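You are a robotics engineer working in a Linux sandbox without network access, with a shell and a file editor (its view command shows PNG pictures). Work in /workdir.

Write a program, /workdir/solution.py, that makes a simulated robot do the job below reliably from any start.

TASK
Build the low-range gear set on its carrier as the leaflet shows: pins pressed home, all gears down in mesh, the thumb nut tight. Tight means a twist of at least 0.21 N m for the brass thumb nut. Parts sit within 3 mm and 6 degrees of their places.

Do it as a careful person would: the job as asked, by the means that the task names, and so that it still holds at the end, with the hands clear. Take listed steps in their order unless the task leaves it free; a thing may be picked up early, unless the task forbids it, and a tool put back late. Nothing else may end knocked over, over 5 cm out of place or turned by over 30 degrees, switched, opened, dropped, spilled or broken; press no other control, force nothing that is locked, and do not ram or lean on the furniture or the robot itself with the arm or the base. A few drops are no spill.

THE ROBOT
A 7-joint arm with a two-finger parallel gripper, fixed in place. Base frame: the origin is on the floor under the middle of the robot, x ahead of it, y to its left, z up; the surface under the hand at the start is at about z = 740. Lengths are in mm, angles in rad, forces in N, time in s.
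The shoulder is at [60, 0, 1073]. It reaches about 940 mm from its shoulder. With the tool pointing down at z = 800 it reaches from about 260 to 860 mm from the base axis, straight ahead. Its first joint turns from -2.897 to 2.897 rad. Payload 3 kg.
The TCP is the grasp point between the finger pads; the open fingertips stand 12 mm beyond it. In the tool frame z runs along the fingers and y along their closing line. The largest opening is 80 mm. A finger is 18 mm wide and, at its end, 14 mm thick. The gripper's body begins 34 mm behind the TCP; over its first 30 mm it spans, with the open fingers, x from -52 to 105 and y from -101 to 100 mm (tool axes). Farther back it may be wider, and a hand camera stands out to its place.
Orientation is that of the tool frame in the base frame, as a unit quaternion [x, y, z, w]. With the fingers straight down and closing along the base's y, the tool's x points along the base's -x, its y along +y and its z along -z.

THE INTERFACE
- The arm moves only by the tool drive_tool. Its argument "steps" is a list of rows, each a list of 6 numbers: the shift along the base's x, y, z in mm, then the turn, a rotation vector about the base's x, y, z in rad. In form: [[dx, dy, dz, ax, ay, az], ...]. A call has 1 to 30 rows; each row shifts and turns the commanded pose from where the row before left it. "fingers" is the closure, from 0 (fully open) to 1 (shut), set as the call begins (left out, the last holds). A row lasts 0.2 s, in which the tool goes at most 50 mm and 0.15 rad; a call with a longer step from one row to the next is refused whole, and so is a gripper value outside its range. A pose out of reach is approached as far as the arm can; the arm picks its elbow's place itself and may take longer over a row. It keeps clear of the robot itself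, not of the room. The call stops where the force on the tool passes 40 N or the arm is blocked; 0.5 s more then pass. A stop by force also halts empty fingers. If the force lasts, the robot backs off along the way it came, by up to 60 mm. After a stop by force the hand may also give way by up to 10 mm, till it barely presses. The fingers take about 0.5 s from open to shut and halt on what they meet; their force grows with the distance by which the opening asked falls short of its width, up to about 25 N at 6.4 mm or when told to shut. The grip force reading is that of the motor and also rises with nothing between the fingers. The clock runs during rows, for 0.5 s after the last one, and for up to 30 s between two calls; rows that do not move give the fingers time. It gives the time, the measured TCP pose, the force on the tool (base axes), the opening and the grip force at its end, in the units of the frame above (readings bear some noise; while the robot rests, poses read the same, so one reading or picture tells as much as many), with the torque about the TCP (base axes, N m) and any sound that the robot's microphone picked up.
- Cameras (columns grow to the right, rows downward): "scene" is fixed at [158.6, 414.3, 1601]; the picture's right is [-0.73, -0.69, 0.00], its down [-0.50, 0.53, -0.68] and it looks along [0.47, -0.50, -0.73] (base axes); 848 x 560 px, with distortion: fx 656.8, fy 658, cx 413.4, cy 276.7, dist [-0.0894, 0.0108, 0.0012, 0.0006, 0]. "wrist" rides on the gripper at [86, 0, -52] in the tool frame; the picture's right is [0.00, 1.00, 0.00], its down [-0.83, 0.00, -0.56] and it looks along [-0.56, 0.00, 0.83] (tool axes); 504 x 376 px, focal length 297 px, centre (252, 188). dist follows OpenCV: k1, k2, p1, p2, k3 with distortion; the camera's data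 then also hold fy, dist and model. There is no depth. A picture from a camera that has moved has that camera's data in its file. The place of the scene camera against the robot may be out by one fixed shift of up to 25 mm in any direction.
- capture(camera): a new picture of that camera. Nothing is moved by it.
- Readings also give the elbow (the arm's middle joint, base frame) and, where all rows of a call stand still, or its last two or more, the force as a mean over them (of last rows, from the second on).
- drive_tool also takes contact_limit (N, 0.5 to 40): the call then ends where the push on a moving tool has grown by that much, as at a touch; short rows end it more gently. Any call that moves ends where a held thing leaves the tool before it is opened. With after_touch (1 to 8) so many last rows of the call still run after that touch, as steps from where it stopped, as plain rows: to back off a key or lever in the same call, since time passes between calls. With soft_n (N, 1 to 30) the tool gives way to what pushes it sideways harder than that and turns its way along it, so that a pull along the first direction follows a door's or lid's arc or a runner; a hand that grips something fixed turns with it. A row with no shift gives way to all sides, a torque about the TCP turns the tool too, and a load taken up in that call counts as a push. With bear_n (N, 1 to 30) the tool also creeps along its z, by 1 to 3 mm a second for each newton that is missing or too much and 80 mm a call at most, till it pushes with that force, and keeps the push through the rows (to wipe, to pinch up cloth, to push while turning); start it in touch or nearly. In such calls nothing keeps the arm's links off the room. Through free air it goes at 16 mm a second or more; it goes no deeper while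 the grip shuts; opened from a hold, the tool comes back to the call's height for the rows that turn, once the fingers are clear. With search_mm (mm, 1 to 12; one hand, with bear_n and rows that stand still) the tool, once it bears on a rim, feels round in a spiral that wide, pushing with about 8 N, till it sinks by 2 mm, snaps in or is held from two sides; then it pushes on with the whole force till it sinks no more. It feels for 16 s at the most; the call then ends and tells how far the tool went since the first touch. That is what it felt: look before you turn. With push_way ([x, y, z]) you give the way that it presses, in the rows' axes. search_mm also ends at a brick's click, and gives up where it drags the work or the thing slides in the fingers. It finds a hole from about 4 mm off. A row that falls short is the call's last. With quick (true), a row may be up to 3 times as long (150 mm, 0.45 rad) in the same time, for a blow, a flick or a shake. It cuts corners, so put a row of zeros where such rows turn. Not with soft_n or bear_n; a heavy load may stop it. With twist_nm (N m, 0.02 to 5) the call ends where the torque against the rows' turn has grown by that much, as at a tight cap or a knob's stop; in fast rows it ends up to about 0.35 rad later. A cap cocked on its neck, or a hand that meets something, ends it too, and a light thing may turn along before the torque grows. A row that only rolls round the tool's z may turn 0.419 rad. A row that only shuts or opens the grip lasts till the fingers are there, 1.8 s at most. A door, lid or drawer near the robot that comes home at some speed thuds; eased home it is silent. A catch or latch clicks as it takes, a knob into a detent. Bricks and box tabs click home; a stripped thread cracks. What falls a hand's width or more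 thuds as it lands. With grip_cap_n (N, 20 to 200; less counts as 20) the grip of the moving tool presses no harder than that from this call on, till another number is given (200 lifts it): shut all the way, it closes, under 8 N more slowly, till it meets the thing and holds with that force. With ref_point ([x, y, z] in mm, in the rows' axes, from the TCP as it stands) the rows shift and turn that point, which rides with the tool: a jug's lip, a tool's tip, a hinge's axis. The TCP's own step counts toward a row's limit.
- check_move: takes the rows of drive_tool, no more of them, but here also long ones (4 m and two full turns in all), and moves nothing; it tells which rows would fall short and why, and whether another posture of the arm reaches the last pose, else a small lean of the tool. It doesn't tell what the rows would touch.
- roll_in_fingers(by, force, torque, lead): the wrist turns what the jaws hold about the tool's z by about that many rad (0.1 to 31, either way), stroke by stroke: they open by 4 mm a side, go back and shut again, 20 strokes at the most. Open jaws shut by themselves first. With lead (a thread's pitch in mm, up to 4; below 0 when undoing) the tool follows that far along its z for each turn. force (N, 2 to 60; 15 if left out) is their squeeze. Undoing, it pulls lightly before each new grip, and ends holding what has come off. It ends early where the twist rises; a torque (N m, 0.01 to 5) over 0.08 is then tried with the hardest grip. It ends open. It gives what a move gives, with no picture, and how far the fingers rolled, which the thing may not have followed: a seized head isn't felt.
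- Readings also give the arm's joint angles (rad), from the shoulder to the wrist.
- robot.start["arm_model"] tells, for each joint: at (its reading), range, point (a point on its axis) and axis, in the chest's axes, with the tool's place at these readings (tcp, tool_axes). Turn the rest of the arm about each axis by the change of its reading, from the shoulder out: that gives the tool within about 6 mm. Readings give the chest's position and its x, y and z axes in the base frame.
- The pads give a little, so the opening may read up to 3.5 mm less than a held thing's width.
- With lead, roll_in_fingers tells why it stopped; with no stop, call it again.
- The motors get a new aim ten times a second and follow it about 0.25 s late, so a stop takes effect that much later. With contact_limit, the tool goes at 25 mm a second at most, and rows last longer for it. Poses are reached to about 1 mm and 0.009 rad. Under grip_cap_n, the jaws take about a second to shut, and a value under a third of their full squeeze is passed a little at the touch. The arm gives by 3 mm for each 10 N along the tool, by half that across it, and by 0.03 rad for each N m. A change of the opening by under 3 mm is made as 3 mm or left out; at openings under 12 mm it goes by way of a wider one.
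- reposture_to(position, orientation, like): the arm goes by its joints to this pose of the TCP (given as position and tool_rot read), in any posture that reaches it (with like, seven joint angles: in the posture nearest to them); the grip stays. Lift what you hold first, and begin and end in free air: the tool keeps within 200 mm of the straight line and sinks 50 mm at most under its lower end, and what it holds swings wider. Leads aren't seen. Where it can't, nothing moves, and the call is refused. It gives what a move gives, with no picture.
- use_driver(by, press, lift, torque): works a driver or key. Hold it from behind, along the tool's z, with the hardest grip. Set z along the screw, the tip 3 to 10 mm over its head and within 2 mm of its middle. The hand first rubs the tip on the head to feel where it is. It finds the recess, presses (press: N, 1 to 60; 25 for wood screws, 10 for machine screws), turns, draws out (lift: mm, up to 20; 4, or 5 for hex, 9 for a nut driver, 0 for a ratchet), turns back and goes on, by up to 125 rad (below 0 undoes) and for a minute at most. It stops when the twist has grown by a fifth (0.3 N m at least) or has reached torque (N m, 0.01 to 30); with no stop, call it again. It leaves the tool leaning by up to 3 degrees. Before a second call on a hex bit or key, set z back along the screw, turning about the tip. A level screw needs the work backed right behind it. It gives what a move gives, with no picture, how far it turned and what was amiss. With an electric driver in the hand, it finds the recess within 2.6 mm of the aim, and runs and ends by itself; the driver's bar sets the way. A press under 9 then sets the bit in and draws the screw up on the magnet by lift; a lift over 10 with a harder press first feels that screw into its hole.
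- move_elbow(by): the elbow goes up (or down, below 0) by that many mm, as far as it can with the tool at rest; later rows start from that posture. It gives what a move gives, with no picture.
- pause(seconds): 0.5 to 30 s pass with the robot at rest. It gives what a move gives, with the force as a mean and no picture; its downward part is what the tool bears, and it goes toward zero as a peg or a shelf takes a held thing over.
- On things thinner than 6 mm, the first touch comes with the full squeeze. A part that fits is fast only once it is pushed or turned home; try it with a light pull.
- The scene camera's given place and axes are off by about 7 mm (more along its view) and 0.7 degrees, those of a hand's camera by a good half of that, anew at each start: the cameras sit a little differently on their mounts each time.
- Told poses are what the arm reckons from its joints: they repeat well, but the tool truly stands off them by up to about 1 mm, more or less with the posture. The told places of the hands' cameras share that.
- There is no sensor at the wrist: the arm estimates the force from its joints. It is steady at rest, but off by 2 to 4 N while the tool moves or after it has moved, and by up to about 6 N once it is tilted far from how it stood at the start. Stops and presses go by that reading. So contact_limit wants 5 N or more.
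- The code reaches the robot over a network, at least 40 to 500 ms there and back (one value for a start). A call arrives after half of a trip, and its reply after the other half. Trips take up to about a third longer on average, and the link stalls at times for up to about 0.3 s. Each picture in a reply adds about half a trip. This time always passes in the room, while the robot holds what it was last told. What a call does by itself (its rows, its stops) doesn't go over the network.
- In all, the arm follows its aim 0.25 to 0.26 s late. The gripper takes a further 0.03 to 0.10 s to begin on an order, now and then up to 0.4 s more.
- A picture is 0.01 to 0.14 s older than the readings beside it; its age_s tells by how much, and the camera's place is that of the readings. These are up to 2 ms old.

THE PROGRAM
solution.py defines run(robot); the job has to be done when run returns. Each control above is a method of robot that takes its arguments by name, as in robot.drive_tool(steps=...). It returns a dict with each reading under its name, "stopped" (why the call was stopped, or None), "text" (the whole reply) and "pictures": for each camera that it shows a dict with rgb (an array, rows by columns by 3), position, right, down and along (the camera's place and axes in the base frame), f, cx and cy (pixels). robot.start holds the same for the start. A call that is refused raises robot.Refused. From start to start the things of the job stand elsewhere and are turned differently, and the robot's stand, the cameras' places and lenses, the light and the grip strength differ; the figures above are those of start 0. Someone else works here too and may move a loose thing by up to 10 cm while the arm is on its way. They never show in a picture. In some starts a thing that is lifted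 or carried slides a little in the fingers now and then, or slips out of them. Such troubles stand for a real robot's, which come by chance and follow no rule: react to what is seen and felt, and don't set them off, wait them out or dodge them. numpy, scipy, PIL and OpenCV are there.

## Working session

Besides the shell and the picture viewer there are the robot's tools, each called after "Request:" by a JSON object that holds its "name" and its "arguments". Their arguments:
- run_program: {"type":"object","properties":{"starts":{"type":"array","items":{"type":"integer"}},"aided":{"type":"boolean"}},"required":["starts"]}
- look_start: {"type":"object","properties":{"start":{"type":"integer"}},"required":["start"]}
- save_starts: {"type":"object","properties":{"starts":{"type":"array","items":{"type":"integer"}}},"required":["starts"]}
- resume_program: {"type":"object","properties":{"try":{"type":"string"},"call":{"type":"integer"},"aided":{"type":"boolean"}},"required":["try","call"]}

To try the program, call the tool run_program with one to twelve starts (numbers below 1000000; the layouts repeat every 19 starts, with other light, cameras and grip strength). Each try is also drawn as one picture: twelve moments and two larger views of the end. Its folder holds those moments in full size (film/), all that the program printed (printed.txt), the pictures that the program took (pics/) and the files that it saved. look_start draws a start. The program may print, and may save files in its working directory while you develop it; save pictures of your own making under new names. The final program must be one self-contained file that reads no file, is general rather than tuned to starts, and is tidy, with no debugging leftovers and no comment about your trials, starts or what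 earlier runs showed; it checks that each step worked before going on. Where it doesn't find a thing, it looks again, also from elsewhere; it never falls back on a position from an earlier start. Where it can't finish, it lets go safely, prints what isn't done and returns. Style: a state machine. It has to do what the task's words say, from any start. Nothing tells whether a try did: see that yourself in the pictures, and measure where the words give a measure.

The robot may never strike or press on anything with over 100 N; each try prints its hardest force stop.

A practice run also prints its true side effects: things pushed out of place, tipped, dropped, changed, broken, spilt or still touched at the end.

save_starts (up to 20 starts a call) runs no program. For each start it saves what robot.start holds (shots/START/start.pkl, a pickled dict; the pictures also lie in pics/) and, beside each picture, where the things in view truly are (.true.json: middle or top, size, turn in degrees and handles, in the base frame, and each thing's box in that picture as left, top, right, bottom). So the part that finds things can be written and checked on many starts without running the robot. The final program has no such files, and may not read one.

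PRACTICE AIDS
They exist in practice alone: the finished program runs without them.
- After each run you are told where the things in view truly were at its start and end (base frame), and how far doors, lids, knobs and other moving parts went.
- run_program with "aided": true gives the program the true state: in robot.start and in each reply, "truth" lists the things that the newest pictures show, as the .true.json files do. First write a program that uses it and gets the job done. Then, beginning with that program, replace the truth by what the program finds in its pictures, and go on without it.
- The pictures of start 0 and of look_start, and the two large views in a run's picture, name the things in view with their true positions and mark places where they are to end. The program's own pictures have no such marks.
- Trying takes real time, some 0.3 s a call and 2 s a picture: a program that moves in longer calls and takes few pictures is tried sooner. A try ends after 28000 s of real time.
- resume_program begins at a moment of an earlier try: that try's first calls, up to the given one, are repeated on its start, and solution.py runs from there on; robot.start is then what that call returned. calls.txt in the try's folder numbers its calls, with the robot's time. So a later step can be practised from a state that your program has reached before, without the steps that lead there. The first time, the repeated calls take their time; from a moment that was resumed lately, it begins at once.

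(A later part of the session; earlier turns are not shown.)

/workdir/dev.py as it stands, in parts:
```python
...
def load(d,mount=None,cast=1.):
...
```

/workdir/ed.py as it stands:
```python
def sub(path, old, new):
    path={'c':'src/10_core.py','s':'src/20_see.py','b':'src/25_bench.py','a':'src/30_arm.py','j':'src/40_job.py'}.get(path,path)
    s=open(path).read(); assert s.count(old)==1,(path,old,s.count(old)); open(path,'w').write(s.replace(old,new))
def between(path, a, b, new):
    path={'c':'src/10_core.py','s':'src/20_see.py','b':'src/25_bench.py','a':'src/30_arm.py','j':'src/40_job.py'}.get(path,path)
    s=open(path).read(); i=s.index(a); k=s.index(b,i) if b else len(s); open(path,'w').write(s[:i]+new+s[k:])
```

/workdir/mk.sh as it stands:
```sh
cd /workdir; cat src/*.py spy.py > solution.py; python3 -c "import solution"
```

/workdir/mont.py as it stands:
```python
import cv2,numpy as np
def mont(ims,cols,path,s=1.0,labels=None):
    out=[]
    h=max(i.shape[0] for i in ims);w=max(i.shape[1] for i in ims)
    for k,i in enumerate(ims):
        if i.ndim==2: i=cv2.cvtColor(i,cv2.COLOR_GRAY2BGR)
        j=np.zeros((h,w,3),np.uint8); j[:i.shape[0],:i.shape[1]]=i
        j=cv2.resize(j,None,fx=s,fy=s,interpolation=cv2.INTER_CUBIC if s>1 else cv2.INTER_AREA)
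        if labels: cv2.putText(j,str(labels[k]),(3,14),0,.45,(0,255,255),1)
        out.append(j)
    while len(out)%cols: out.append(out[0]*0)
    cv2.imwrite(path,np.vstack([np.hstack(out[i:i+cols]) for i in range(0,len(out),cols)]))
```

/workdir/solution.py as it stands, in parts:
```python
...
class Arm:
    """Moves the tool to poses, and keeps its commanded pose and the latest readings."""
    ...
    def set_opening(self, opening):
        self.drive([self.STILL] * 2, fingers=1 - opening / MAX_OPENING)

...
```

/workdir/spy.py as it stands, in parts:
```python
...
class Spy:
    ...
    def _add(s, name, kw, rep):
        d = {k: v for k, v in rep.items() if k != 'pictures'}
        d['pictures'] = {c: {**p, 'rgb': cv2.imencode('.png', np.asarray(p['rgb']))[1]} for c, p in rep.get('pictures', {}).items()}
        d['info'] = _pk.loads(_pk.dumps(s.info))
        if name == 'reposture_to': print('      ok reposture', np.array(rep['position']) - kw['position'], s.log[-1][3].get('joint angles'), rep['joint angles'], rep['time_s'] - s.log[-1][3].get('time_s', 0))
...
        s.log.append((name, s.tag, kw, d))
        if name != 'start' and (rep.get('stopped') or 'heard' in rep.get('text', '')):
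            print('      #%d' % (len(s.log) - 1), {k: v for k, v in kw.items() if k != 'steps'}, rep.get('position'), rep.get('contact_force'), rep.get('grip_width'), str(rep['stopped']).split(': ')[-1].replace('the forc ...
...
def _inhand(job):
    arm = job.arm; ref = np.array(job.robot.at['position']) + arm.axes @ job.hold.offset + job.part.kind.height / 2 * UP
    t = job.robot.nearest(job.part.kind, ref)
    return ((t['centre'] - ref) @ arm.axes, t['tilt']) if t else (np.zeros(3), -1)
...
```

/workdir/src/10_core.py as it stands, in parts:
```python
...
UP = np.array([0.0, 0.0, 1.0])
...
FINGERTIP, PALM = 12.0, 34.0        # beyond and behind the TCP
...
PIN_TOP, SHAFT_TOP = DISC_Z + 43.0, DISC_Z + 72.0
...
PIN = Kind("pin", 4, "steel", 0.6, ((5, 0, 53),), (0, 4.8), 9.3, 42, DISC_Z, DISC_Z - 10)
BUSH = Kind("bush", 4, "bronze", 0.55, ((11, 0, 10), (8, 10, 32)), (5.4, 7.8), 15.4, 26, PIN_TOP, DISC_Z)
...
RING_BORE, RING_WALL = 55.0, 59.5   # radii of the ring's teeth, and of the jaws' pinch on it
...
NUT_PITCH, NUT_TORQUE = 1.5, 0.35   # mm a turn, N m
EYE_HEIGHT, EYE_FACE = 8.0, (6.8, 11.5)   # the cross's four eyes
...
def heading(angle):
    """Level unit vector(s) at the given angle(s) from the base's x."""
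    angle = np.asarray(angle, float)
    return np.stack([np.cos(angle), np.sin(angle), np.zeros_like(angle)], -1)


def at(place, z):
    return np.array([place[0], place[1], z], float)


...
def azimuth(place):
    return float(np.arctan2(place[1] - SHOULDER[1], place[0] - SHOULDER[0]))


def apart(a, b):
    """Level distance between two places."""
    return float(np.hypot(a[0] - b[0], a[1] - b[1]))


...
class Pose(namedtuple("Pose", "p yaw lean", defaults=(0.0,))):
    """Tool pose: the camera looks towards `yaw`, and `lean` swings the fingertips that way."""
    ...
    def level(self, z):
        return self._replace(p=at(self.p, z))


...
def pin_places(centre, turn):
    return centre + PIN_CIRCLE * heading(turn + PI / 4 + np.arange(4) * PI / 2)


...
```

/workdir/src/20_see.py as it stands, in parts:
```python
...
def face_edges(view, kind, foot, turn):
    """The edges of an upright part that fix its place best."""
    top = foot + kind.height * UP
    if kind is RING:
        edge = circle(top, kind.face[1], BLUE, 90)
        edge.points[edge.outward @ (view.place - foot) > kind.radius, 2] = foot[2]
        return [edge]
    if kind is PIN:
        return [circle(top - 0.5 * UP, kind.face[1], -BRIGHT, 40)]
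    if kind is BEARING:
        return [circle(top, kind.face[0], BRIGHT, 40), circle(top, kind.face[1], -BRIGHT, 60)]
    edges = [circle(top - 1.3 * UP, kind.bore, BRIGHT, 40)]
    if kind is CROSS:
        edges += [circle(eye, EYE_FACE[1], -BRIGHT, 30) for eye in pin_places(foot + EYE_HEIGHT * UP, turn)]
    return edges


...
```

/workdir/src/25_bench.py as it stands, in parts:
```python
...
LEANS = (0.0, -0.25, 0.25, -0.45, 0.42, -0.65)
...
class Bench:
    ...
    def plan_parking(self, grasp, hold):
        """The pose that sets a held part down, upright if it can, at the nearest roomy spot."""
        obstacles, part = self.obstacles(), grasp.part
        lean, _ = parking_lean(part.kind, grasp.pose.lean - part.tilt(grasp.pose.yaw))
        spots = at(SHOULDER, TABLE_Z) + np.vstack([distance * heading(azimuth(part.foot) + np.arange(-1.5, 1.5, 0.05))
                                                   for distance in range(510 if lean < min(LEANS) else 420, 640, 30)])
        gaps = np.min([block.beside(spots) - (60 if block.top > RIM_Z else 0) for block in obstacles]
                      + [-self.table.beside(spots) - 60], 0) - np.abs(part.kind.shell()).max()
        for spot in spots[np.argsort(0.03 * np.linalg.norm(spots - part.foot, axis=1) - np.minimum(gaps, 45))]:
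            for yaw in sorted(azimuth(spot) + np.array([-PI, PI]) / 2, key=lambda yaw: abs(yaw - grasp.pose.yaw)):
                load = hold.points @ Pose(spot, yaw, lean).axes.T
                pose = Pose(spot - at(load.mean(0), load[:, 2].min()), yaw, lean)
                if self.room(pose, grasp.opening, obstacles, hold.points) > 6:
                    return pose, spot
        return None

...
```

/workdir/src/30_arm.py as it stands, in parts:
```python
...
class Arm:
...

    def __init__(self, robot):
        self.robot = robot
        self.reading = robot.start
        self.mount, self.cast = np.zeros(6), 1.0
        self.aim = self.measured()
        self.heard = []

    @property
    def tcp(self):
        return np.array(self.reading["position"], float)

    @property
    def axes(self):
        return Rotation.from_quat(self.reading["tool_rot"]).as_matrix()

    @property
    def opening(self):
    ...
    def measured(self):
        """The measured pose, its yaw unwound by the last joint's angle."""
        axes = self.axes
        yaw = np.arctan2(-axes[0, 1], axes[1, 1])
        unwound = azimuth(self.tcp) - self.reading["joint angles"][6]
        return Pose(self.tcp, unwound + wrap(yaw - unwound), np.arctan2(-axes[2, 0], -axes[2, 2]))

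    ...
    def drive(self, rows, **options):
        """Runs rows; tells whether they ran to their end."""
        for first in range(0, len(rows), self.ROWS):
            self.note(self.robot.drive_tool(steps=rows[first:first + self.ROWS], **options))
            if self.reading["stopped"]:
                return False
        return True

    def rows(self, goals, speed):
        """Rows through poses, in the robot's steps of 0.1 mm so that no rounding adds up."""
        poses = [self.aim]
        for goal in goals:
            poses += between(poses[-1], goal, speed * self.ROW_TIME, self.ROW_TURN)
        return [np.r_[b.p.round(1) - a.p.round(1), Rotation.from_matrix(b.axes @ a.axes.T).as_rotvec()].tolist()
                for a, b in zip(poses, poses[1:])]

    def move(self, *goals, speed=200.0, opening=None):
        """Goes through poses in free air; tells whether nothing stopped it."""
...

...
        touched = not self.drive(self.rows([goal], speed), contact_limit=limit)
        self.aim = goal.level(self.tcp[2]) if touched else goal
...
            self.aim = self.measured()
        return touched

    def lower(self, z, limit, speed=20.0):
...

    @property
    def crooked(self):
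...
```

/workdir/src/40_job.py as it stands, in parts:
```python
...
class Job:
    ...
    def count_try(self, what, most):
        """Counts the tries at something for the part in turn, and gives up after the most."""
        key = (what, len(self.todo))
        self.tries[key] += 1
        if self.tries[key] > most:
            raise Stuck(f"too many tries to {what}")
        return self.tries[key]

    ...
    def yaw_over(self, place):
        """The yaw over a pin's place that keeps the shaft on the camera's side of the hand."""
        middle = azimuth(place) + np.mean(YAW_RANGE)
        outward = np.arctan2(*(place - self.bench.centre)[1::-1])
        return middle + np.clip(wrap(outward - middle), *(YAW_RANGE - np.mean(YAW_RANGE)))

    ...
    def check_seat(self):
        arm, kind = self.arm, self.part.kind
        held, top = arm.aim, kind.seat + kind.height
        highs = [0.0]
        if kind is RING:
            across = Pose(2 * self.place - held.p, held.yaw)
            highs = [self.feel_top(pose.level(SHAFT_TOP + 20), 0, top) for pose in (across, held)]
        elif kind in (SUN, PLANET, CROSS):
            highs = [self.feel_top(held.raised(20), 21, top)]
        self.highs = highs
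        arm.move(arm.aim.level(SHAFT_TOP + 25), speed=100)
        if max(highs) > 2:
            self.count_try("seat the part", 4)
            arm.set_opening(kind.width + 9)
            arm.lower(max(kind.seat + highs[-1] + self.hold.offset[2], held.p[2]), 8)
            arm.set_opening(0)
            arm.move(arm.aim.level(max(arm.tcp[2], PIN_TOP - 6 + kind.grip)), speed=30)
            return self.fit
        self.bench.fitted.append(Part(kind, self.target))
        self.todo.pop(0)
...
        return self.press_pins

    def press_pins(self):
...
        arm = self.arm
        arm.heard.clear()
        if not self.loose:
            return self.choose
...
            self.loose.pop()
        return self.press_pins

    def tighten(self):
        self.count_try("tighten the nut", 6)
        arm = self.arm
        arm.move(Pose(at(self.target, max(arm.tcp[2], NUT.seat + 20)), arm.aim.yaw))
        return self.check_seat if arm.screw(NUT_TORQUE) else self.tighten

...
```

```bash
cd /workdir && python3 - <<'EOF'
from ed import *
between('j','    def press_pins(self):','    def tighten(self):','''    def press_pins(self):
        """Presses the loose pins home with the shut fingers, each until it stays there."""
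        arm = self.arm
        arm.heard.clear()
        if not self.loose:
            return self.choose
        self.count_try("press the pins home", 40)
        place = self.loose[-1]
        top = Pose(at(place, PIN_TOP + FINGERTIP), self.yaw_over(place))
        back = UP + PRESS_SLANT * heading(azimuth(place))
        over = top._replace(p=top.p + 4 * back)
        arm.move(over.level(SHAFT_TOP + 25), opening=0)
        arm.move(over, speed=60)
        arm.push(top._replace(p=top.p - PRESS_DEPTH * back), 36, 8)
        home = arm.tcp[2] < top.p[2] + 1.5 or "snap" in arm.heard
        arm.move(over, over.level(SHAFT_TOP + 25), speed=60)
        if home and "pop" not in arm.heard:
            self.loose.pop()
        return self.press_pins

''')
sub('j','''        if kind is PIN:
            self.loose.append(self.target)
        return self.press_pins
''','''        if kind is PIN or "pop" in arm.heard:
            pins = pin_places(self.bench.centre, self.bench.turn)
            self.loose = [self.target] if kind in (PIN, BUSH) else list(pins)
        return self.press_pins
''')
between('a','    def lower(self','    @property\n    def crooked','''    def push(self, goal, limit, speed):
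        """Goes to a pose, or till the push has grown by `limit`; tells whether it touched."""
        touched = not self.drive(self.rows([goal], speed), contact_limit=limit)
        self.aim = goal.level(self.tcp[2]) if touched else goal
        if apart(self.aim.p, self.tcp) > 2:
            self.aim = self.measured()
        return touched

    def lower(self, z, limit, speed=20.0):
        return self.push(self.aim.level(z), limit, speed)

''')
sub('c','NUT_PITCH, NUT_TORQUE','PRESS_DEPTH = 10.0                  # how far the arm gives under a push of about 20 N\nPRESS_SLANT = 0.25                  # and how much it then yields outward for each mm\nNUT_PITCH, NUT_TORQUE')
sub('b','range(420, 640, 30)','range(510 if lean < min(LEANS) else 420, 640, 30)')
s=open('spy.py').read()
s=s.replace("if name == 'capture': s.truth = rep.get('truth') or []","if name == 'capture': s.truth = rep.get('truth') or []; s.at = s.last\n        if 'tool_rot' in rep: s.last = rep")
s=s.replace("ref = arm.tcp + arm.axes @ job.hold.offset","ref = np.array(job.robot.at['position']) + arm.axes @ job.hold.offset")
open('spy.py','w').write(s)
EOF
grep -n "def push" -A10 src/30_arm.py; sh mk.sh
```

```text
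71:    def push(self, goal, limit, speed):
72-        """Goes to a pose, or till the push has grown by `limit`; tells whether it touched."""
73-        touched = not self.drive(self.rows([goal], speed), contact_limit=limit)
74-        self.aim = goal.level(self.tcp[2]) if touched else goal
75-        if apart(self.aim.p, self.tcp) > 2:
76-            self.aim = self.measured()
77-        return touched
78-
79-    def lower(self, z, limit, speed=20.0):
80-        return self.push(self.aim.level(z), limit, speed)
81-
```

```bash
cd /workdir && python3 - <<'EOF'
from ed import *
between('a','    def push(self','    def lower(self','''    def push(self, goal, limit, speed):
        """Goes straight to a pose, or till the push has grown by `limit`; tells whether it touched."""
        way = goal.p - self.aim.p
        touched = not self.drive(self.rows([goal], speed), contact_limit=limit)
        short = touched * (goal.p - self.tcp) @ way / max(way @ way, 0.01)
        self.aim = goal._replace(p=goal.p - short * way)
        return touched

''')
EOF
sh mk.sh
```

```text
(no output)
```

Request:
{"name": "run_program", "arguments": {"starts": [3,5,7,10,12,13,15,16,17,18], "aided": true}}

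```text
start 3: the program ran to its end; ended at 643 s after 380 calls; force stops 1, the hardest at 40 N; side effects: none; picture: runs/025_start3/film.png
truly, at the start (base frame, mm): bronze bush middle [576.0, -193.0, 756.0], turned -49.0 degrees; planet gear middle [467.0, -39.0, 750.0], turned 166.0 degrees; bronze bush middle [506.0, -169.0, 756.0], turned -87.0 degrees; planet gear middle [782.0, 26.0, 750.0], turned 82.0 degrees; bronze bush middle [634.0, -173.0, 756.0], turned -179.0 degrees; planet gear middle [496.0, -107.0, 750.0], turned 175.0 degrees; bronze bush middle [671.0, -214.0, 756.0], turned 5.0 degrees; planet gear middle [604.0, -428.0, 750.0], turned 83.0 degrees; thrust bearing middle [891.0, 288.0, 745.0], turned 71.0 degrees; sun gear middle [707.0, 198.0, 750.0], turned 130.0 degrees; ring gear middle [586.0, 191.0, 750.0], turned -91.0 degrees; carrier cross middle [636.0, 415.0, 752.0], turned 38.0 degrees; planet pin middle [757.0, -142.0, 770.0], turned -84.0 degrees; planet pin middle [762.0, -185.0, 770.0], turned -84.0 degrees; planet pin middle [767.0, -229.0, 770.0], turned -84.0 degrees; planet pin middle [771.0, -273.0, 770.0], turned -84.0 degrees
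truly, at the end (base frame, mm): bronze bush middle [638.0, -8.0, 796.0], turned -74.0 degrees; planet gear middle [467.0, -39.0, 750.0], turned 166.0 degrees; bronze bush middle [638.0, 49.0, 796.0], turned -22.0 degrees; planet gear middle [782.0, 26.0, 750.0], turned 82.0 degrees; bronze bush middle [581.0, -8.0, 796.0], turned 31.0 degrees; planet gear middle [496.0, -107.0, 750.0], turned 175.0 degrees; bronze bush middle [582.0, 49.0, 796.0], turned 159.0 degrees; planet gear middle [604.0, -428.0, 750.0], turned 83.0 degrees; thrust bearing middle [843.0, 288.0, 745.0], turned -173.0 degrees; sun gear middle [707.0, 198.0, 750.0], turned 130.0 degrees; ring gear middle [586.0, 191.0, 750.0], turned -91.0 degrees; carrier cross middle [636.0, 415.0, 752.0], turned 38.0 degrees; planet pin middle [638.0, 48.0, 796.0], turned -34.0 degrees; planet pin middle [582.0, 48.0, 796.0], turned 86.0 degrees; planet pin middle [582.0, -8.0, 796.0], turned 138.0 degrees; planet pin middle [638.0, -8.0, 796.0], turned -97.0 degrees

start 5: the program ran to its end; ended at 415 s after 173 calls; force stops 0; side effects: none; picture: runs/025_start5/film.png
truly, at the start (base frame, mm): bronze bush middle [341.0, 432.0, 756.0], turned -9.0 degrees; planet gear middle [477.0, 194.0, 750.0], turned 164.0 degrees; bronze bush middle [427.0, 314.0, 756.0], turned 107.0 degrees; planet gear middle [822.0, 412.0, 750.0], turned -57.0 degrees; bronze bush middle [570.0, 352.0, 756.0], turned 12.0 degrees; planet gear middle [756.0, 511.0, 750.0], turned 7.0 degrees; bronze bush middle [565.0, 246.0, 756.0], turned 161.0 degrees; planet gear middle [840.0, 268.0, 750.0], turned -157.0 degrees; thrust bearing middle [427.0, 658.0, 745.0], turned -108.0 degrees; sun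 gear middle [510.0, 620.0, 750.0], turned -129.0 degrees; ring gear middle [244.0, 548.0, 750.0], turned -165.0 degrees; carrier cross middle [119.0, 791.0, 752.0], turned -102.0 degrees; planet pin middle [654.0, 422.0, 770.0], turned -42.0 degrees; planet pin middle [687.0, 393.0, 770.0], turned -42.0 degrees; planet pin middle [719.0, 363.0, 770.0], turned -42.0 degrees; planet pin middle [752.0, 334.0, 770.0], turned -42.0 degrees
truly, at the end (base frame, mm): planet gear middle [822.0, 412.0, 750.0], turned -57.0 degrees; bronze bush middle [565.0, 246.0, 756.0], turned 161.0 degrees; planet gear middle [840.0, 268.0, 750.0], turned -157.0 degrees; ring gear middle [244.0, 548.0, 750.0], turned -165.0 degrees; carrier cross middle [119.0, 791.0, 752.0], turned -102.0 degrees; brass thumb nut middle [269.0, 793.0, 748.0], turned -114.0 degrees

start 7: the program ran to its end; ended at 1023 s after 412 calls; force stops 0; side effects: none; picture: runs/025_start7/film.png
truly, at the start (base frame, mm): bronze bush middle [545.0, -340.0, 756.0], turned 102.0 degrees; planet gear middle [829.0, -362.0, 750.0], turned 32.0 degrees; bronze bush middle [474.0, -105.0, 756.0], turned -13.0 degrees; planet gear middle [806.0, -287.0, 750.0], turned -171.0 degrees; bronze bush middle [606.0, -200.0, 756.0], turned 14.0 degrees; planet gear middle [517.0, -452.0, 750.0], turned 175.0 degrees; bronze bush middle [459.0, -234.0, 756.0], turned -21.0 degrees; planet gear middle [660.0, -430.0, 750.0], turned -98.0 degrees; thrust bearing middle [553.0, 282.0, 745.0], turned -114.0 degrees; sun gear middle [733.0, -63.0, 750.0], turned -164.0 degrees; ring gear middle [407.0, 78.0, 750.0], turned -93.0 degrees; carrier cross middle [411.0, 260.0, 752.0], turned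 119.0 degrees; planet pin middle [713.0, -205.0, 770.0], turned -94.0 degrees; planet pin middle [709.0, -249.0, 770.0], turned -94.0 degrees; planet pin middle [706.0, -293.0, 770.0], turned -94.0 degrees; planet pin middle [703.0, -337.0, 770.0], turned -94.0 degrees
truly, at the end (base frame, mm): planet gear middle [581.0, -2.0, 800.0], turned 115.0 degrees; bronze bush middle [582.0, -58.0, 796.0], turned -108.0 degrees; planet gear middle [581.0, -58.0, 800.0], turned 81.0 degrees; planet gear middle [638.0, -1.0, 800.0], turned -88.0 degrees; planet gear middle [638.0, -59.0, 800.0], turned -121.0 degrees; sun gear middle [610.0, -30.0, 800.0], turned 25.0 degrees; ring gear middle [611.0, -30.0, 800.0], turned -104.0 degrees; carrier cross middle [610.0, -30.0, 824.0], turned 90.0 degrees; planet pin middle [582.0, -2.0, 796.0], turned 45.0 degrees; planet pin middle [582.0, -58.0, 796.0], turned -165.0 degrees; planet pin middle [638.0, -58.0, 796.0], turned -92.0 degrees; planet pin middle [638.0, -2.0, 796.0], turned -9.0 degrees; brass thumb nut middle [610.0, -30.0, 844.0], turned 175.0 degrees; leaflet middle [914.0, 6.0, 873.0], turned -92.0 degrees; pin holder middle [708.0, -271.0, 750.0], turned -94.0 degrees

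start 10: the program ran to its end; ended at 1043 s after 422 calls; force stops 0; side effects: none; picture: runs/025_start10/film.png
truly, at the start (base frame, mm): bronze bush middle [535.0, 85.0, 756.0], turned -62.0 degrees; planet gear middle [588.0, 561.0, 750.0], turned 56.0 degrees; bronze bush middle [584.0, 102.0, 756.0], turned -71.0 degrees; planet gear middle [633.0, 500.0, 750.0], turned 177.0 degrees; bronze bush middle [610.0, 191.0, 756.0], turned -177.0 degrees; planet gear middle [871.0, 191.0, 750.0], turned -131.0 degrees; bronze bush middle [773.0, 189.0, 756.0], turned -177.0 degrees; planet gear middle [480.0, 256.0, 750.0], turned 163.0 degrees; thrust bearing middle [399.0, 550.0, 745.0], turned 155.0 degrees; sun gear middle [127.0, 670.0, 750.0], turned -139.0 degrees; ring gear middle [243.0, 462.0, 750.0], turned 36.0 degrees; carrier cross middle [422.0, 796.0, 752.0], turned -86.0 degrees; planet pin middle [679.0, 424.0, 770.0], turned -68.0 degrees; planet pin middle [696.0, 383.0, 770.0], turned -68.0 degrees; planet pin middle [712.0, 342.0, 770.0], turned -68.0 degrees; planet pin middle [728.0, 301.0, 770.0], turned -68.0 degrees
truly, at the end (base frame, mm): planet gear middle [448.0, 446.0, 800.0], turned -123.0 degrees; planet gear middle [487.0, 406.0, 800.0], turned -57.0 degrees; bronze bush middle [488.0, 406.0, 796.0], turned 105.0 degrees; planet gear middle [487.0, 485.0, 800.0], turned -142.0 degrees; planet gear middle [527.0, 446.0, 800.0], turned 127.0 degrees; sun gear middle [488.0, 446.0, 800.0], turned -91.0 degrees; ring gear middle [486.0, 446.0, 800.0], turned 103.0 degrees; carrier cross middle [488.0, 446.0, 824.0], turned -135.0 degrees; planet pin middle [488.0, 485.0, 796.0], turned -12.0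 degrees; planet pin middle [448.0, 445.0, 796.0], turned 55.0 degrees; planet pin middle [488.0, 405.0, 796.0], turned 169.0 degrees; planet pin middle [528.0, 445.0, 796.0], turned -121.0 degrees; brass thumb nut middle [488.0, 445.0, 844.0], turned 95.0 degrees; pin holder middle [704.0, 362.0, 750.0], turned -68.0 degrees; leaflet middle [706.0, 664.0, 873.0], turned -45.0 degrees

start 12: the program ran to its end; ended at 513 s after 212 calls; force stops 0; side effects: none; picture: runs/025_start12/film.png
truly, at the start (base frame, mm): bronze bush middle [651.0, -178.0, 756.0], turned 131.0 degrees; planet gear middle [778.0, -295.0, 750.0], turned -78.0 degrees; bronze bush middle [666.0, -70.0, 756.0], turned 165.0 degrees; planet gear middle [562.0, -118.0, 750.0], turned -7.0 degrees; bronze bush middle [619.0, -35.0, 756.0], turned -34.0 degrees; planet gear middle [867.0, -200.0, 750.0], turned -26.0 degrees; bronze bush middle [551.0, -15.0, 756.0], turned -5.0 degrees; planet gear middle [790.0, -198.0, 750.0], turned -50.0 degrees; thrust bearing middle [757.0, 22.0, 745.0], turned 12.0 degrees; sun gear middle [763.0, 173.0, 750.0], turned -53.0 degrees; ring gear middle [569.0, 289.0, 750.0], turned -2.0 degrees; carrier cross middle [534.0, 440.0, 752.0], turned 17.0 degrees; planet pin middle [720.0, -39.0, 770.0], turned -90.0 degrees; planet pin middle [720.0, -83.0, 770.0], turned -90.0 degrees; planet pin middle [720.0, -127.0, 770.0], turned -90.0 degrees; planet pin middle [720.0, -171.0, 770.0], turned -90.0 degrees
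truly, at the end (base frame, mm): bronze bush middle [651.0, -178.0, 756.0], turned 131.0 degrees; planet gear middle [778.0, -295.0, 750.0], turned -78.0 degrees; bronze bush middle [666.0, -70.0, 756.0], turned 165.0 degrees; planet gear middle [562.0, -118.0, 750.0], turned -7.0 degrees; bronze bush middle [619.0, -35.0, 756.0], turned -34.0 degrees; planet gear middle [867.0, -200.0, 750.0], turned -26.0 degrees; bronze bush middle [551.0, -15.0, 756.0], turned -5.0 degrees; planet gear middle [790.0, -198.0, 750.0], turned -50.0 degrees; thrust bearing middle [757.0, 22.0, 745.0], turned 12.0 degrees; sun gear middle [763.0, 173.0, 750.0], turned -53.0 degrees; ring gear middle [569.0, 289.0, 750.0], turned -2.0 degrees; carrier cross middle [534.0, 440.0, 752.0], turned 17.0 degrees; planet pin middle [638.0, 92.0, 796.0], turned 51.0 degrees; planet pin middle [606.0, -219.0, 745.0], turned -171.0 degrees; planet pin middle [638.0, 148.0, 796.0], turned -1.0 degrees; planet pin middle [625.0, 111.0, 785.0], turned 10.0 degrees

start 13: the program ran to its end; ended at 1072 s after 415 calls; force stops 0; side effects: none; picture: runs/025_start13/film.png
truly, at the start (base frame, mm): bronze bush middle [445.0, 424.0, 756.0], turned -117.0 degrees; planet gear middle [332.0, 404.0, 750.0], turned -135.0 degrees; bronze bush middle [548.0, 609.0, 756.0], turned 44.0 degrees; planet gear middle [705.0, 484.0, 750.0], turned -33.0 degrees; bronze bush middle [456.0, 365.0, 756.0], turned 49.0 degrees; planet gear middle [355.0, 287.0, 750.0], turned -40.0 degrees; bronze bush middle [510.0, 652.0, 756.0], turned 62.0 degrees; planet gear middle [671.0, 402.0, 750.0], turned -178.0 degrees; thrust bearing middle [471.0, 691.0, 745.0], turned 19.0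 degrees; sun gear middle [58.0, 760.0, 750.0], turned 113.0 degrees; ring gear middle [178.0, 648.0, 750.0], turned -41.0 degrees; carrier cross middle [393.0, 736.0, 752.0], turned 126.0 degrees; planet pin middle [519.0, 564.0, 770.0], turned -44.0 degrees; planet pin middle [550.0, 534.0, 770.0], turned -44.0 degrees; planet pin middle [582.0, 504.0, 770.0], turned -44.0 degrees; planet pin middle [614.0, 473.0, 770.0], turned -44.0 degrees
truly, at the end (base frame, mm): planet gear middle [347.0, 547.0, 800.0], turned 74.0 degrees; planet gear middle [346.0, 626.0, 800.0], turned -11.0 degrees; planet gear middle [386.0, 586.0, 800.0], turned -83.0 degrees; planet gear middle [306.0, 587.0, 800.0], turned -32.0 degrees; sun gear middle [347.0, 587.0, 800.0], turned 152.0 degrees; ring gear middle [346.0, 586.0, 800.0], turned 12.0 degrees; carrier cross middle [346.0, 587.0, 824.0], turned 135.0 degrees; planet pin middle [346.0, 627.0, 796.0], turned -5.0 degrees; planet pin middle [306.0, 587.0, 796.0], turned 56.0 degrees; planet pin middle [346.0, 547.0, 796.0], turned -152.0 degrees; planet pin middle [386.0, 587.0, 796.0], turned -53.0 degrees; brass thumb nut middle [346.0, 587.0, 844.0], turned -91.0 degrees; pin holder middle [566.0, 518.0, 750.0], turned -44.0 degrees; leaflet middle [546.0, 818.0, 873.0], turned -46.0 degrees

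start 15: the program ran to its end; ended at 1269 s after 479 calls; force stops 0; side effects: none; picture: runs/025_start15/film.png
truly, at the start (base frame, mm): bronze bush middle [689.0, -416.0, 756.0], turned -40.0 degrees; planet gear middle [437.0, 87.0, 750.0], turned -122.0 degrees; bronze bush middle [500.0, -278.0, 756.0], turned -138.0 degrees; planet gear middle [516.0, -97.0, 750.0], turned 144.0 degrees; bronze bush middle [578.0, -386.0, 756.0], turned -55.0 degrees; planet gear middle [443.0, -337.0, 750.0], turned 148.0 degrees; bronze bush middle [581.0, -239.0, 756.0], turned -169.0 degrees; planet gear middle [632.0, -202.0, 750.0], turned 106.0 degrees; thrust bearing middle [762.0, 173.0, 745.0], turned -103.0 degrees; sun gear middle [390.0, 221.0, 750.0], turned 149.0 degrees; ring gear middle [644.0, 187.0, 750.0], turned -89.0 degrees; carrier cross middle [569.0, 328.0, 752.0], turned 156.0 degrees; planet pin middle [724.0, -138.0, 770.0], turned -70.0 degrees; planet pin middle [739.0, -179.0, 770.0], turned -70.0 degrees; planet pin middle [754.0, -220.0, 770.0], turned -70.0 degrees; planet pin middle [770.0, -262.0, 770.0], turned -70.0 degrees
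truly, at the end (base frame, mm): bronze bush middle [638.0, 48.0, 796.0], turned 15.0 degrees; planet gear middle [581.0, -8.0, 800.0], turned 120.0 degrees; planet gear middle [581.0, 49.0, 800.0], turned -103.0 degrees; planet gear middle [638.0, 48.0, 800.0], turned -123.0 degrees; bronze bush middle [581.0, -8.0, 796.0], turned 111.0 degrees; planet gear middle [638.0, -8.0, 800.0], turned 77.0 degrees; sun gear middle [610.0, 20.0, 800.0], turned -149.0 degrees; ring gear middle [609.0, 20.0, 800.0], turned 51.0 degrees; carrier cross middle [610.0, 20.0, 824.0], turned -180.0 degrees; planet pin middle [638.0, 48.0, 796.0], turned -12.0 degrees; planet pin middle [582.0, 48.0, 796.0], turned 79.0 degrees; planet pin middle [582.0, -8.0, 796.0], turned -154.0 degrees; planet pin middle [638.0, -8.0, 796.0], turned -95.0 degrees; brass thumb nut middle [610.0, 20.0, 844.0], turned 1.0 degrees; leaflet middle [921.0, 22.0, 873.0], turned -89.0 degrees; pin holder middle [747.0, -200.0, 750.0], turned -70.0 degrees

start 16: the program ran to its end; ended at 1078 s after 441 calls; force stops 0; side effects: none; picture: runs/025_start16/film.png
truly, at the start (base frame, mm): bronze bush middle [714.0, -164.0, 756.0], turned -155.0 degrees; planet gear middle [563.0, -147.0, 750.0], turned -149.0 degrees; bronze bush middle [510.0, -315.0, 756.0], turned -58.0 degrees; planet gear middle [563.0, -26.0, 750.0], turned 150.0 degrees; bronze bush middle [376.0, -19.0, 756.0], turned 46.0 degrees; planet gear middle [638.0, -101.0, 750.0], turned -48.0 degrees; bronze bush middle [486.0, 20.0, 756.0], turned 179.0 degrees; planet gear middle [456.0, 92.0, 750.0], turned 121.0 degrees; thrust bearing middle [694.0, 326.0, 745.0], turned 76.0 degrees; sun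 gear middle [715.0, 509.0, 750.0], turned -82.0 degrees; ring gear middle [510.0, 301.0, 750.0], turned -180.0 degrees; carrier cross middle [518.0, 554.0, 752.0], turned -118.0 degrees; planet pin middle [737.0, 35.0, 770.0], turned -91.0 degrees; planet pin middle [736.0, -9.0, 770.0], turned -91.0 degrees; planet pin middle [736.0, -53.0, 770.0], turned -91.0 degrees; planet pin middle [735.0, -97.0, 770.0], turned -91.0 degrees
truly, at the end (base frame, mm): planet gear middle [582.0, 148.0, 800.0], turned 4.0 degrees; planet gear middle [638.0, 148.0, 800.0], turned 159.0 degrees; planet gear middle [638.0, 92.0, 800.0], turned -87.0 degrees; planet gear middle [582.0, 92.0, 800.0], turned -41.0 degrees; sun gear middle [610.0, 120.0, 800.0], turned -129.0 degrees; ring gear middle [610.0, 120.0, 800.0], turned -124.0 degrees; carrier cross middle [611.0, 120.0, 824.0], turned -90.0 degrees; planet pin middle [638.0, 148.0, 796.0], turned -51.0 degrees; planet pin middle [582.0, 148.0, 796.0], turned 90.0 degrees; planet pin middle [582.0, 92.0, 796.0], turned 146.0 degrees; planet pin middle [638.0, 92.0, 796.0], turned -97.0 degrees; brass thumb nut middle [610.0, 120.0, 844.0], turned 140.0 degrees; pin holder middle [736.0, -31.0, 750.0], turned -91.0 degrees; leaflet middle [900.0, 100.0, 873.0], turned -90.0 degrees

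start 17: the program ran to its end; ended at 1222 s after 386 calls; force stops 0; side effects: none; picture: runs/025_start17/film.png
truly, at the start (base frame, mm): bronze bush middle [773.0, 18.0, 756.0], turned 96.0 degrees; planet gear middle [539.0, -137.0, 750.0], turned 20.0 degrees; bronze bush middle [486.0, 18.0, 756.0], turned -81.0 degrees; planet gear middle [468.0, 86.0, 750.0], turned 86.0 degrees; bronze bush middle [813.0, -223.0, 756.0], turned -103.0 degrees; planet gear middle [617.0, -103.0, 750.0], turned 176.0 degrees; bronze bush middle [698.0, -414.0, 756.0], turned 158.0 degrees; planet gear middle [614.0, -353.0, 750.0], turned 73.0 degrees; thrust bearing middle [709.0, 260.0, 745.0], turned -112.0 degrees; sun gear middle [721.0, 180.0, 750.0], turned -100.0 degrees; ring gear middle [557.0, 222.0, 750.0], turned -104.0 degrees; carrier cross middle [803.0, 368.0, 752.0], turned 127.0 degrees; planet pin middle [717.0, -121.0, 770.0], turned -99.0 degrees; planet pin middle [710.0, -165.0, 770.0], turned -99.0 degrees; planet pin middle [703.0, -208.0, 770.0], turned -99.0 degrees; planet pin middle [696.0, -251.0, 770.0], turned -99.0 degrees
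truly, at the end (base frame, mm): planet gear middle [581.0, 48.0, 800.0], turned 164.0 degrees; bronze bush middle [638.0, -8.0, 796.0], turned -111.0 degrees; planet gear middle [582.0, -8.0, 800.0], turned -44.0 degrees; bronze bush middle [581.0, 48.0, 796.0], turned 46.0 degrees; planet gear middle [638.0, 48.0, 800.0], turned -174.0 degrees; planet gear middle [637.0, -8.0, 800.0], turned 114.0 degrees; sun gear middle [610.0, 20.0, 800.0], turned -70.0 degrees; ring gear middle [608.0, 19.0, 800.0], turned -28.0 degrees; carrier cross middle [610.0, 20.0, 824.0], turned -91.0 degrees; planet pin middle [638.0, 48.0, 796.0], turned -46.0 degrees; planet pin middle [582.0, 48.0, 796.0], turned 81.0 degrees; planet pin middle [638.0, -8.0, 796.0], turned -100.0 degrees; brass thumb nut middle [610.0, 20.0, 844.0], turned 83.0 degrees; pin holder middle [706.0, -186.0, 750.0], turned -99.0 degrees; leaflet middle [923.0, 23.0, 873.0], turned -89.0 degrees

start 18: the program ran to its end; ended at 1280 s after 514 calls; force stops 0; side effects: none; picture: runs/025_start18/film.png
truly, at the start (base frame, mm): bronze bush middle [609.0, -337.0, 756.0], turned 173.0 degrees; planet gear middle [559.0, -77.0, 750.0], turned 146.0 degrees; bronze bush middle [373.0, 60.0, 756.0], turned 84.0 degrees; planet gear middle [407.0, 131.0, 750.0], turned 167.0 degrees; bronze bush middle [360.0, -43.0, 756.0], turned 72.0 degrees; planet gear middle [397.0, -173.0, 750.0], turned -71.0 degrees; bronze bush middle [824.0, -196.0, 756.0], turned -75.0 degrees; planet gear middle [697.0, -245.0, 750.0], turned 165.0 degrees; thrust bearing middle [708.0, 103.0, 745.0], turned -74.0 degrees; sun gear middle [726.0, 368.0, 750.0], turned 84.0 degrees; ring gear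 middle [567.0, 285.0, 750.0], turned -152.0 degrees; carrier cross middle [522.0, 437.0, 752.0], turned -105.0 degrees; planet pin middle [692.0, -40.0, 770.0], turned -109.0 degrees; planet pin middle [678.0, -82.0, 770.0], turned -109.0 degrees; planet pin middle [664.0, -124.0, 770.0], turned -109.0 degrees; planet pin middle [650.0, -165.0, 770.0], turned -109.0 degrees
truly, at the end (base frame, mm): planet gear middle [589.0, 98.0, 800.0], turned 124.0 degrees; planet gear middle [589.0, 41.0, 800.0], turned 102.0 degrees; planet gear middle [532.0, 42.0, 800.0], turned -56.0 degrees; planet gear middle [532.0, 98.0, 800.0], turned -34.0 degrees; sun gear middle [560.0, 70.0, 800.0], turned 148.0 degrees; ring gear middle [560.0, 70.0, 800.0], turned -90.0 degrees; carrier cross middle [560.0, 70.0, 824.0], turned -90.0 degrees; planet pin middle [588.0, 98.0, 796.0], turned -56.0 degrees; planet pin middle [532.0, 98.0, 796.0], turned -9.0 degrees; planet pin middle [532.0, 42.0, 796.0], turned 84.0 degrees; planet pin middle [588.0, 42.0, 796.0], turned -169.0 degrees; brass thumb nut middle [560.0, 70.0, 844.0], turned -59.0 degrees; pin holder middle [671.0, -104.0, 750.0], turned -109.0 degrees; leaflet middle [869.0, 70.0, 873.0], turned -90.0 degrees
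```

```bash
cd /workdir && python3 rep.py 025 | cut -c1-175 | grep -v "it sank and bears"
```

```text
== 025_start10
   pick pin15 #72  [695.5 382.2 811.7] [-0.9 -0.2 0.4] 0.0 the held thing left the tool;
   pick pin15 FELL [([695.0, 383.0, 771.0], 0)] from [696.1 381.2 744. ] centre [488.6 443.9 780. ]
  #73 lost pin15
  #73 survey pin15
  #313 park planet4
  #364 park cross2
   pops: {'fit bush': '#137 #155 #173 #191', 'fit planet': '#241', 'press_pins planet': '#254 #267', 'fit cross': '#380'}
== 025_start12
   carry pin17 #35  [638.8 148.1 915.3] [-1.2 -0.8 -0.1] 0.0 the held thing left the tool;  thud
   carry pin17 FELL [([631.0, 112.0, 785.0], 90)] from [ 720.8 -171.4  744. ] centre [610.8 119.5 780. ]
  #36 lost pin17
  #36 survey pin17
  #82 lost pin16
  #82 park pin16
   carry pin16 #93  [610.8 -224.2 828.2] [-2.5 0.4 1.5] 0.0 the held thing left the tool;
   carry pin16 FELL [([605.0, -218.0, 750.0], 79), ([631.0, 112.0, 785.0], 90)] from [ 610.6 -248.9  740. ] centre [610.8 119.5 780. ]
  #94 lost pin16
  #94 survey pin16
  #121 lost pin16
  #121 park pin16
  #136 lost pin16
  #136 park pin16
  #165 doubt pin15
  #168 doubt pin15
  #171 doubt pin15
  #174 doubt pin15
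  #181 doubt pin15
  #188 doubt pin15
  #191 doubt pin15
  #194 doubt pin15
  #197 doubt pin15
  #200 doubt pin15
  #203 doubt pin15
  #206 doubt pin15
  #209 doubt pin15
  #212 doubt pin15
   sight pin15 Traceback (most recent call last):
   sight pin15 File "solution.py", line 1282, in run
   sight pin15 state = state(); nxt = state and state.__name__
   sight pin15 File "solution.py", line 1045, in sight
   sight pin15 self.count_try("get hold of the part", 14)
   sight pin15 ~~~~~~~~~~~~~~^^^^^^^^^^^^^^^^^^^^^^^^^^^^
   sight pin15 File "solution.py", line 960, in count_try
   sight pin15 raise Stuck(f"too many tries to {what}")
   sight pin15 <run_path>.Stuck: too many tries to get hold of the part
   pops: {'press_pins pin': '#158'}
== 025_start13
  #162 park bush10
  #186 park bearing9
  #315 park planet4
   align ring3 inhand [ 0.6 -0.1  3.4] tilt 2
  #362 park cross2
  #389 park nut1
   pops: {'fit bush': '#111 #130 #149', 'fit planet': '#232 #266'}
== 025_start15
   carry bush10 #169  [635.3 -124.9 811.1] [1.8 -0.7 -0.1] 0.0 the held thing left the tool;
   carry bush10 FELL [([642.0, -117.0, 756.0], 0)] from [ 688.2 -416.4  740. ] centre [608.7  19.7 780. ]
  #170 lost bush10
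  #170 survey bush10
   pick bearing9 #212  [760.4 173.4 778.8] [1.0 -0.7 -1.1] 0.7 the held thing left the tool;
   pick bearing9 FELL [([767.0, 165.0, 745.0], 0)] from [760.5 173.2 740. ] centre [608.7  19.7 780. ]
  #213 lost bearing9
  #213 survey bearing9
   carry ring3 #380  [583.1 187.7 846.8] [0.6 -1.1 -0.4] 0.0 the held thing left the tool;
   carry ring3 FELL [([649.0, 183.0, 750.0], 0)] from [642.5 187.  740. ] centre [608.7  19.7 780. ]
  #381 lost ring3
  #381 survey ring3
   pops: {'press_pins bush': '#99 #103', 'fit bush': '#119 #137 #155 #199', 'fit planet': '#290 #328', 'press_pins planet': '#308 #350', 'check_seat cross': '#432', 'press_pin
== 025_start16
  #206 park sun8
  #214 doubt sun8
   examine sun8 seen sun gear [567.4 425.3 750. ] tilt 0 score 0.86 true ([566.0, 425.0, 750.0], 0)
  #417 park nut1
   pops: {'press_pins pin': '#45', 'fit bush': '#122 #141 #177', 'fit planet': '#254 #293 #328', 'press_pins planet': '#272'}
== 025_start17
   align ring3 inhand [-0.1 -0.2  4.9] tilt 4
  #339 park cross2
   tighten nut1 Traceback (most recent call last):
   tighten nut1 File "solution.py", line 1282, in run
   tighten nut1 state = state(); nxt = state and state.__name__
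   tighten nut1 File "solution.py", line 1221, in tighten
   tighten nut1 self.count_try("tighten the nut", 6)
   tighten nut1 ~~~~~~~~~~~~~~^^^^^^^^^^^^^^^^^^^^^^
   tighten nut1 File "solution.py", line 960, in count_try
   tighten nut1 raise Stuck(f"too many tries to {what}")
   tighten nut1 <run_path>.Stuck: too many tries to tighten the nut
   pops: {'fit bush': '#129 #149 #167', 'fit planet': '#252', 'press_pins planet': '#274', 'fit ring': '#308'}
== 025_start18
   pick pin15 #74  [679.0 -82.9 811.3] [0.4 1.2 0.3] 0.0 the held thing left the tool;
   pick pin15 FELL [([678.0, -83.0, 770.0], 0)] from [679.4 -83.1 744. ] centre [561.2  69.4 780. ]
  #75 lost pin15
  #75 survey pin15
  #199 park bush10
   carry planet6 #280  [467.6 -69.4 802.3] [2.0 0.3 2.1] 0.0 the held thing left the tool;
   carry planet6 FELL [([463.0, -78.0, 750.0], 0)] from [ 397.9 -174.5  740. ] centre [561.2  69.4 780. ]
  #281 lost planet6
  #281 survey planet6
   carry planet4 #380  [566.9 -41.6 868.7] [0.8 0.0 2.1] 0.0 the held thing left the tool;  thud
   carry planet4 FELL [([559.0, -76.0, 750.0], 0)] from [560.4 -78.1 740. ] centre [561.2  69.4 780. ]
  #381 lost planet4
  #381 survey planet4
   pick planet4 #405  [559.7 -76.9 782.0] [2.2 0.4 -0.3] 25.0 the held thing left the tool;
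  #405 lost planet4
  #405 survey planet4
   pops: {'fit bush': '#143 #162 #184 #214', 'fit planet': '#309 #345 #433', 'press_pins planet': '#359'}
== 025_start3
   sight bearing9 #181 fingers: 0.3087500000000001 [890.7 289.0 810.1] [4.0 1.9 0.6] 55.7 passed its limit at 40 N (the
  #181 survey bearing9
  #203 doubt bearing9
   examine bearing9 seen thrust bearing [891.9 288.8 754. ] tilt 0 score 0.92 true ([891.0, 288.0, 745.0], 0)
  #218 doubt bearing9
   examine bearing9 seen thrust bearing [844.7 288.5 753.8] tilt 13 score 0.88 true ([843.0, 288.0, 745.0], 0)
  #234 doubt bearing9
   examine bearing9 seen thrust bearing [844.6 287.8 756.9] tilt 9 score 0.88 true ([843.0, 288.0, 745.0], 0)
  #249 doubt bearing9
   examine bearing9 seen thrust bearing [843.6 288.7 754. ] tilt 0 score 0.91 true ([843.0, 288.0, 745.0], 0)
  #265 doubt bearing9
   examine bearing9 seen thrust bearing [843.2 287.8 753.6] tilt 11 score 0.91 true ([843.0, 288.0, 745.0], 0)
  #274 survey bearing9
  #290 survey bearing9
  #305 survey bearing9
  #320 survey bearing9
  #335 survey bearing9
  #350 survey bearing9
  #365 survey bearing9
  #380 survey bearing9
   survey bearing9 Traceback (most recent call last):
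   survey bearing9 File "solution.py", line 1282, in run
   survey bearing9 state = state(); nxt = state and state.__name__
   survey bearing9 File "solution.py", line 1002, in survey
   survey bearing9 self.count_try("find the parts", 8)
   survey bearing9 ~~~~~~~~~~~~~~^^^^^^^^^^^^^^^^^^^^^
   survey bearing9 File "solution.py", line 960, in count_try
   survey bearing9 raise Stuck(f"too many tries to {what}")
   survey bearing9 <run_path>.Stuck: too many tries to find the parts
   pops: {'press_pins pin': '#64', 'fit bush': '#134 #155 #173'}
== 025_start5
   carry pin15 #74  [661.1 401.4 858.3] [-0.3 0.9 -2.0] 0.0 the held thing left the tool;
   carry pin15 FELL [([646.0, 375.0, 756.0], 118)] from [686.3 391.8 744. ] centre [452.6 480.1 780. ]
  #75 lost pin15
  #75 survey pin15
  #114 doubt pin14
  #117 doubt pin14
  #124 doubt pin14
  #127 doubt pin14
  #130 doubt pin14
  #133 doubt pin14
  #140 doubt pin14
  #147 doubt pin14
  #150 doubt pin14
  #157 doubt pin14
  #164 doubt pin14
  #167 doubt pin14
  #170 doubt pin14
  #173 doubt pin14
   sight pin14 Traceback (most recent call last):
   sight pin14 File "solution.py", line 1282, in run
   sight pin14 state = state(); nxt = state and state.__name__
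   sight pin14 File "solution.py", line 1045, in sight
   sight pin14 self.count_try("get hold of the part", 14)
   sight pin14 ~~~~~~~~~~~~~~^^^^^^^^^^^^^^^^^^^^^^^^^^^^
   sight pin14 File "solution.py", line 960, in count_try
   sight pin14 raise Stuck(f"too many tries to {what}")
   sight pin14 <run_path>.Stuck: too many tries to get hold of the part
   pops: {}
== 025_start7
  #248 park planet5
  #275 doubt planet4
   examine planet4 seen planet gear [ 829.8 -364.9  750. ] tilt 0 score 0.73 true ([829.0, -362.0, 750.0], 0)
  #291 park planet4
   pops: {'press_pins pin': '#46', 'fit bush': '#117 #149 #168', 'fit planet': '#308', 'press_pins ring': '#321', 'fit ring': '#347'}
```

```bash
cd /workdir && python3 - <<'EOF'
from dev import *
for s in (17,16,7):
    L=pickle.load(open(f'runs/025_start{s}/log.pkl','rb'))
    for i,(n,t,kw,r) in enumerate(L):
        if n=='roll_in_fingers': print(s,i,L[i-1][3]['position'],r['position'],r['ft_torque'],r['stopped'],{k:v for k,v in r.items() if 'roll' in k or 'turn' in k or 'heard' in k or 'note' in k})
for d in sorted(glob.glob('runs/025_*')):
    L=pickle.load(open(d+'/log.pkl','rb')); s=''
    for i,(n,t,kw,r) in enumerate(L):
        h=''.join(x[0] for x in re.findall('snap|pop',str(r.get('heard') or '')))
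        if kw.get('contact_limit')==36: s+=' P'+h
        elif h: s+='-'+h if t=='press_pins' else ' '+t[:3]+':'+h
    print(d[9:],s)
EOF
```

```text
17 376 [608.7, 19.5, 859.1] [609.3, 19.2, 855.2] [-0.18, -0.02, -0.05] None {'fingers rolled': 18.85}
17 378 [608.1, 19.5, 856.2] [609.6, 19.6, 852.4] [-0.26, 0.09, 0.15] None {'fingers rolled': 18.85}
17 380 [608.4, 20.0, 856.3] [610.2, 18.6, 860.4] [0.22, 0.08, 0.03] None {'fingers rolled': 15.708}
17 382 [608.9, 20.2, 860.4] [609.8, 19.4, 862.7] [-0.08, 0.02, -0.05] None {'fingers rolled': 15.708}
17 384 [608.5, 20.7, 862.3] [611.0, 21.4, 863.2] [0.08, 0.1, 0.13] None {'fingers rolled': 9.425}
17 386 [608.4, 20.2, 863.2] [608.4, 18.0, 862.6] [0.03, -0.04, 0.06] None {'fingers rolled': 15.708}
16 435 [610.9, 119.7, 859.2] [610.1, 119.6, 854.3] [-0.04, 0.07, -0.05] None {'fingers rolled': 18.85}
16 437 [611.2, 120.8, 856.2] [610.0, 120.2, 852.1] [0.22, 0.16, 0.07] None {'fingers rolled': 15.708}
16 439 [612.1, 119.9, 856.2] [610.0, 118.8, 854.8] [0.1, 0.16, -0.01] the twist at the wrist rose to the torque asked for {'fingers rolled': 5.812}
7 406 [610.1, -31.2, 859.5] [610.2, -30.4, 855.2] [0.06, 0.14, 0.43] None {'fingers rolled': 18.85}
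7 408 [609.8, -30.7, 856.2] [609.7, -30.8, 851.4] [-0.28, 0.02, 0.35] None {'fingers rolled': 18.85}
7 410 [609.6, -31.4, 856.2] [609.3, -31.0, 855.7] [-0.07, -0.05, 0.16] the twist at the wrist rose to the torque asked for {'fingers rolled': 1.204}
start10  Ps Ps Ps Ps fit:p Ps fit:p Ps fit:p Ps fit:p Ps fit:p Ps P-p Ps P P-p Ps fit:pp Ps P Ps P
start12  Ps Ps-p Ps
start13  Ps Ps Ps Ps fit:p Ps fit:p Ps fit:p Ps fit:p Ps P P P fit:p P Ps P P
start15  Ps Ps Ps Ps-p Ps-p Ps fit:p Ps fit:p Ps fit:p Ps fit:p Ps fit:p P Ps P-p Ps P fit:p P P Ps P-p Ps che:p P P Ps-p Ps P
start16  Ps-p Ps Ps Ps Ps fit:p Ps fit:p Ps fit:p Ps fit:p Ps P P-p Ps P fit:p P Ps P P fit:p P P Ps P
start17  Ps Ps Ps Ps fit:p Ps fit:p Ps fit:p Ps fit:p P P Ps P-p Ps fit:pp P P Ps Ps
start18  Ps Ps Ps Ps fit:p Ps fit:p Ps fit:p Ps fit:p Ps fit:p P Ps P P fit:p P P-p Ps Ps P fit:p P P P Ps
start3  Ps Ps-p Ps Ps Ps fit:p Ps fit:p Ps fit:p Ps
start5  Ps Ps Ps
start7  Ps-p Ps Ps Ps Ps fit:p Ps fit:p Ps fit:p Ps fit:p P P-p Ps P Ps fit:pp P P Ps Ps
```

```bash
cd /workdir && cat > exp3.py <<'EOF'

np.set_printoptions(precision=2, suppress=True, linewidth=200)
def run(robot):
    arm = Arm(robot)
    def nut():
        t = [t for t in robot.capture(camera='wrist')['truth'] if 'nut' in t['name']]
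        return t and {k: v for k, v in t[0].items() if k in ('centre', 'turn', 'yaw', 'turn_deg')} or t
    def st(tag): print(tag, arm.tcp, 'yaw %.1f' % np.degrees(arm.measured().yaw), 'Tz', arm.reading['ft_torque'][2], 'F', arm.reading['grasp_force'], (arm.reading['stopped'] or '')[-40:], arm.reading.get('heard', ''), nut())
    print(robot.capture(camera='wrist')['truth'][-1])
    p = Pose(at([608.7, 19.7], 851), 2.5)
    arm.move(arm.aim.level(856), opening=42); arm.move(p.level(856), p); st('at')
    for tw in (0.1, 0.2):
        arm.drive([[0, 0, 0, 0, 0, -0.02]] * 15, twist_nm=tw); arm.aim = arm.measured(); st('free %.1f' % tw)
        arm.move(p)
    arm.set_opening(0); st('grip')
    for k in range(14):
        arm.drive([[0, 0, 0, 0, 0, -0.02]] * (30 if k < 3 else 4), twist_nm=0.25 if k < 3 else 2); st('turn')
EOF
cat src/*.py exp3.py > solution.py
```

```text
(no output)
```

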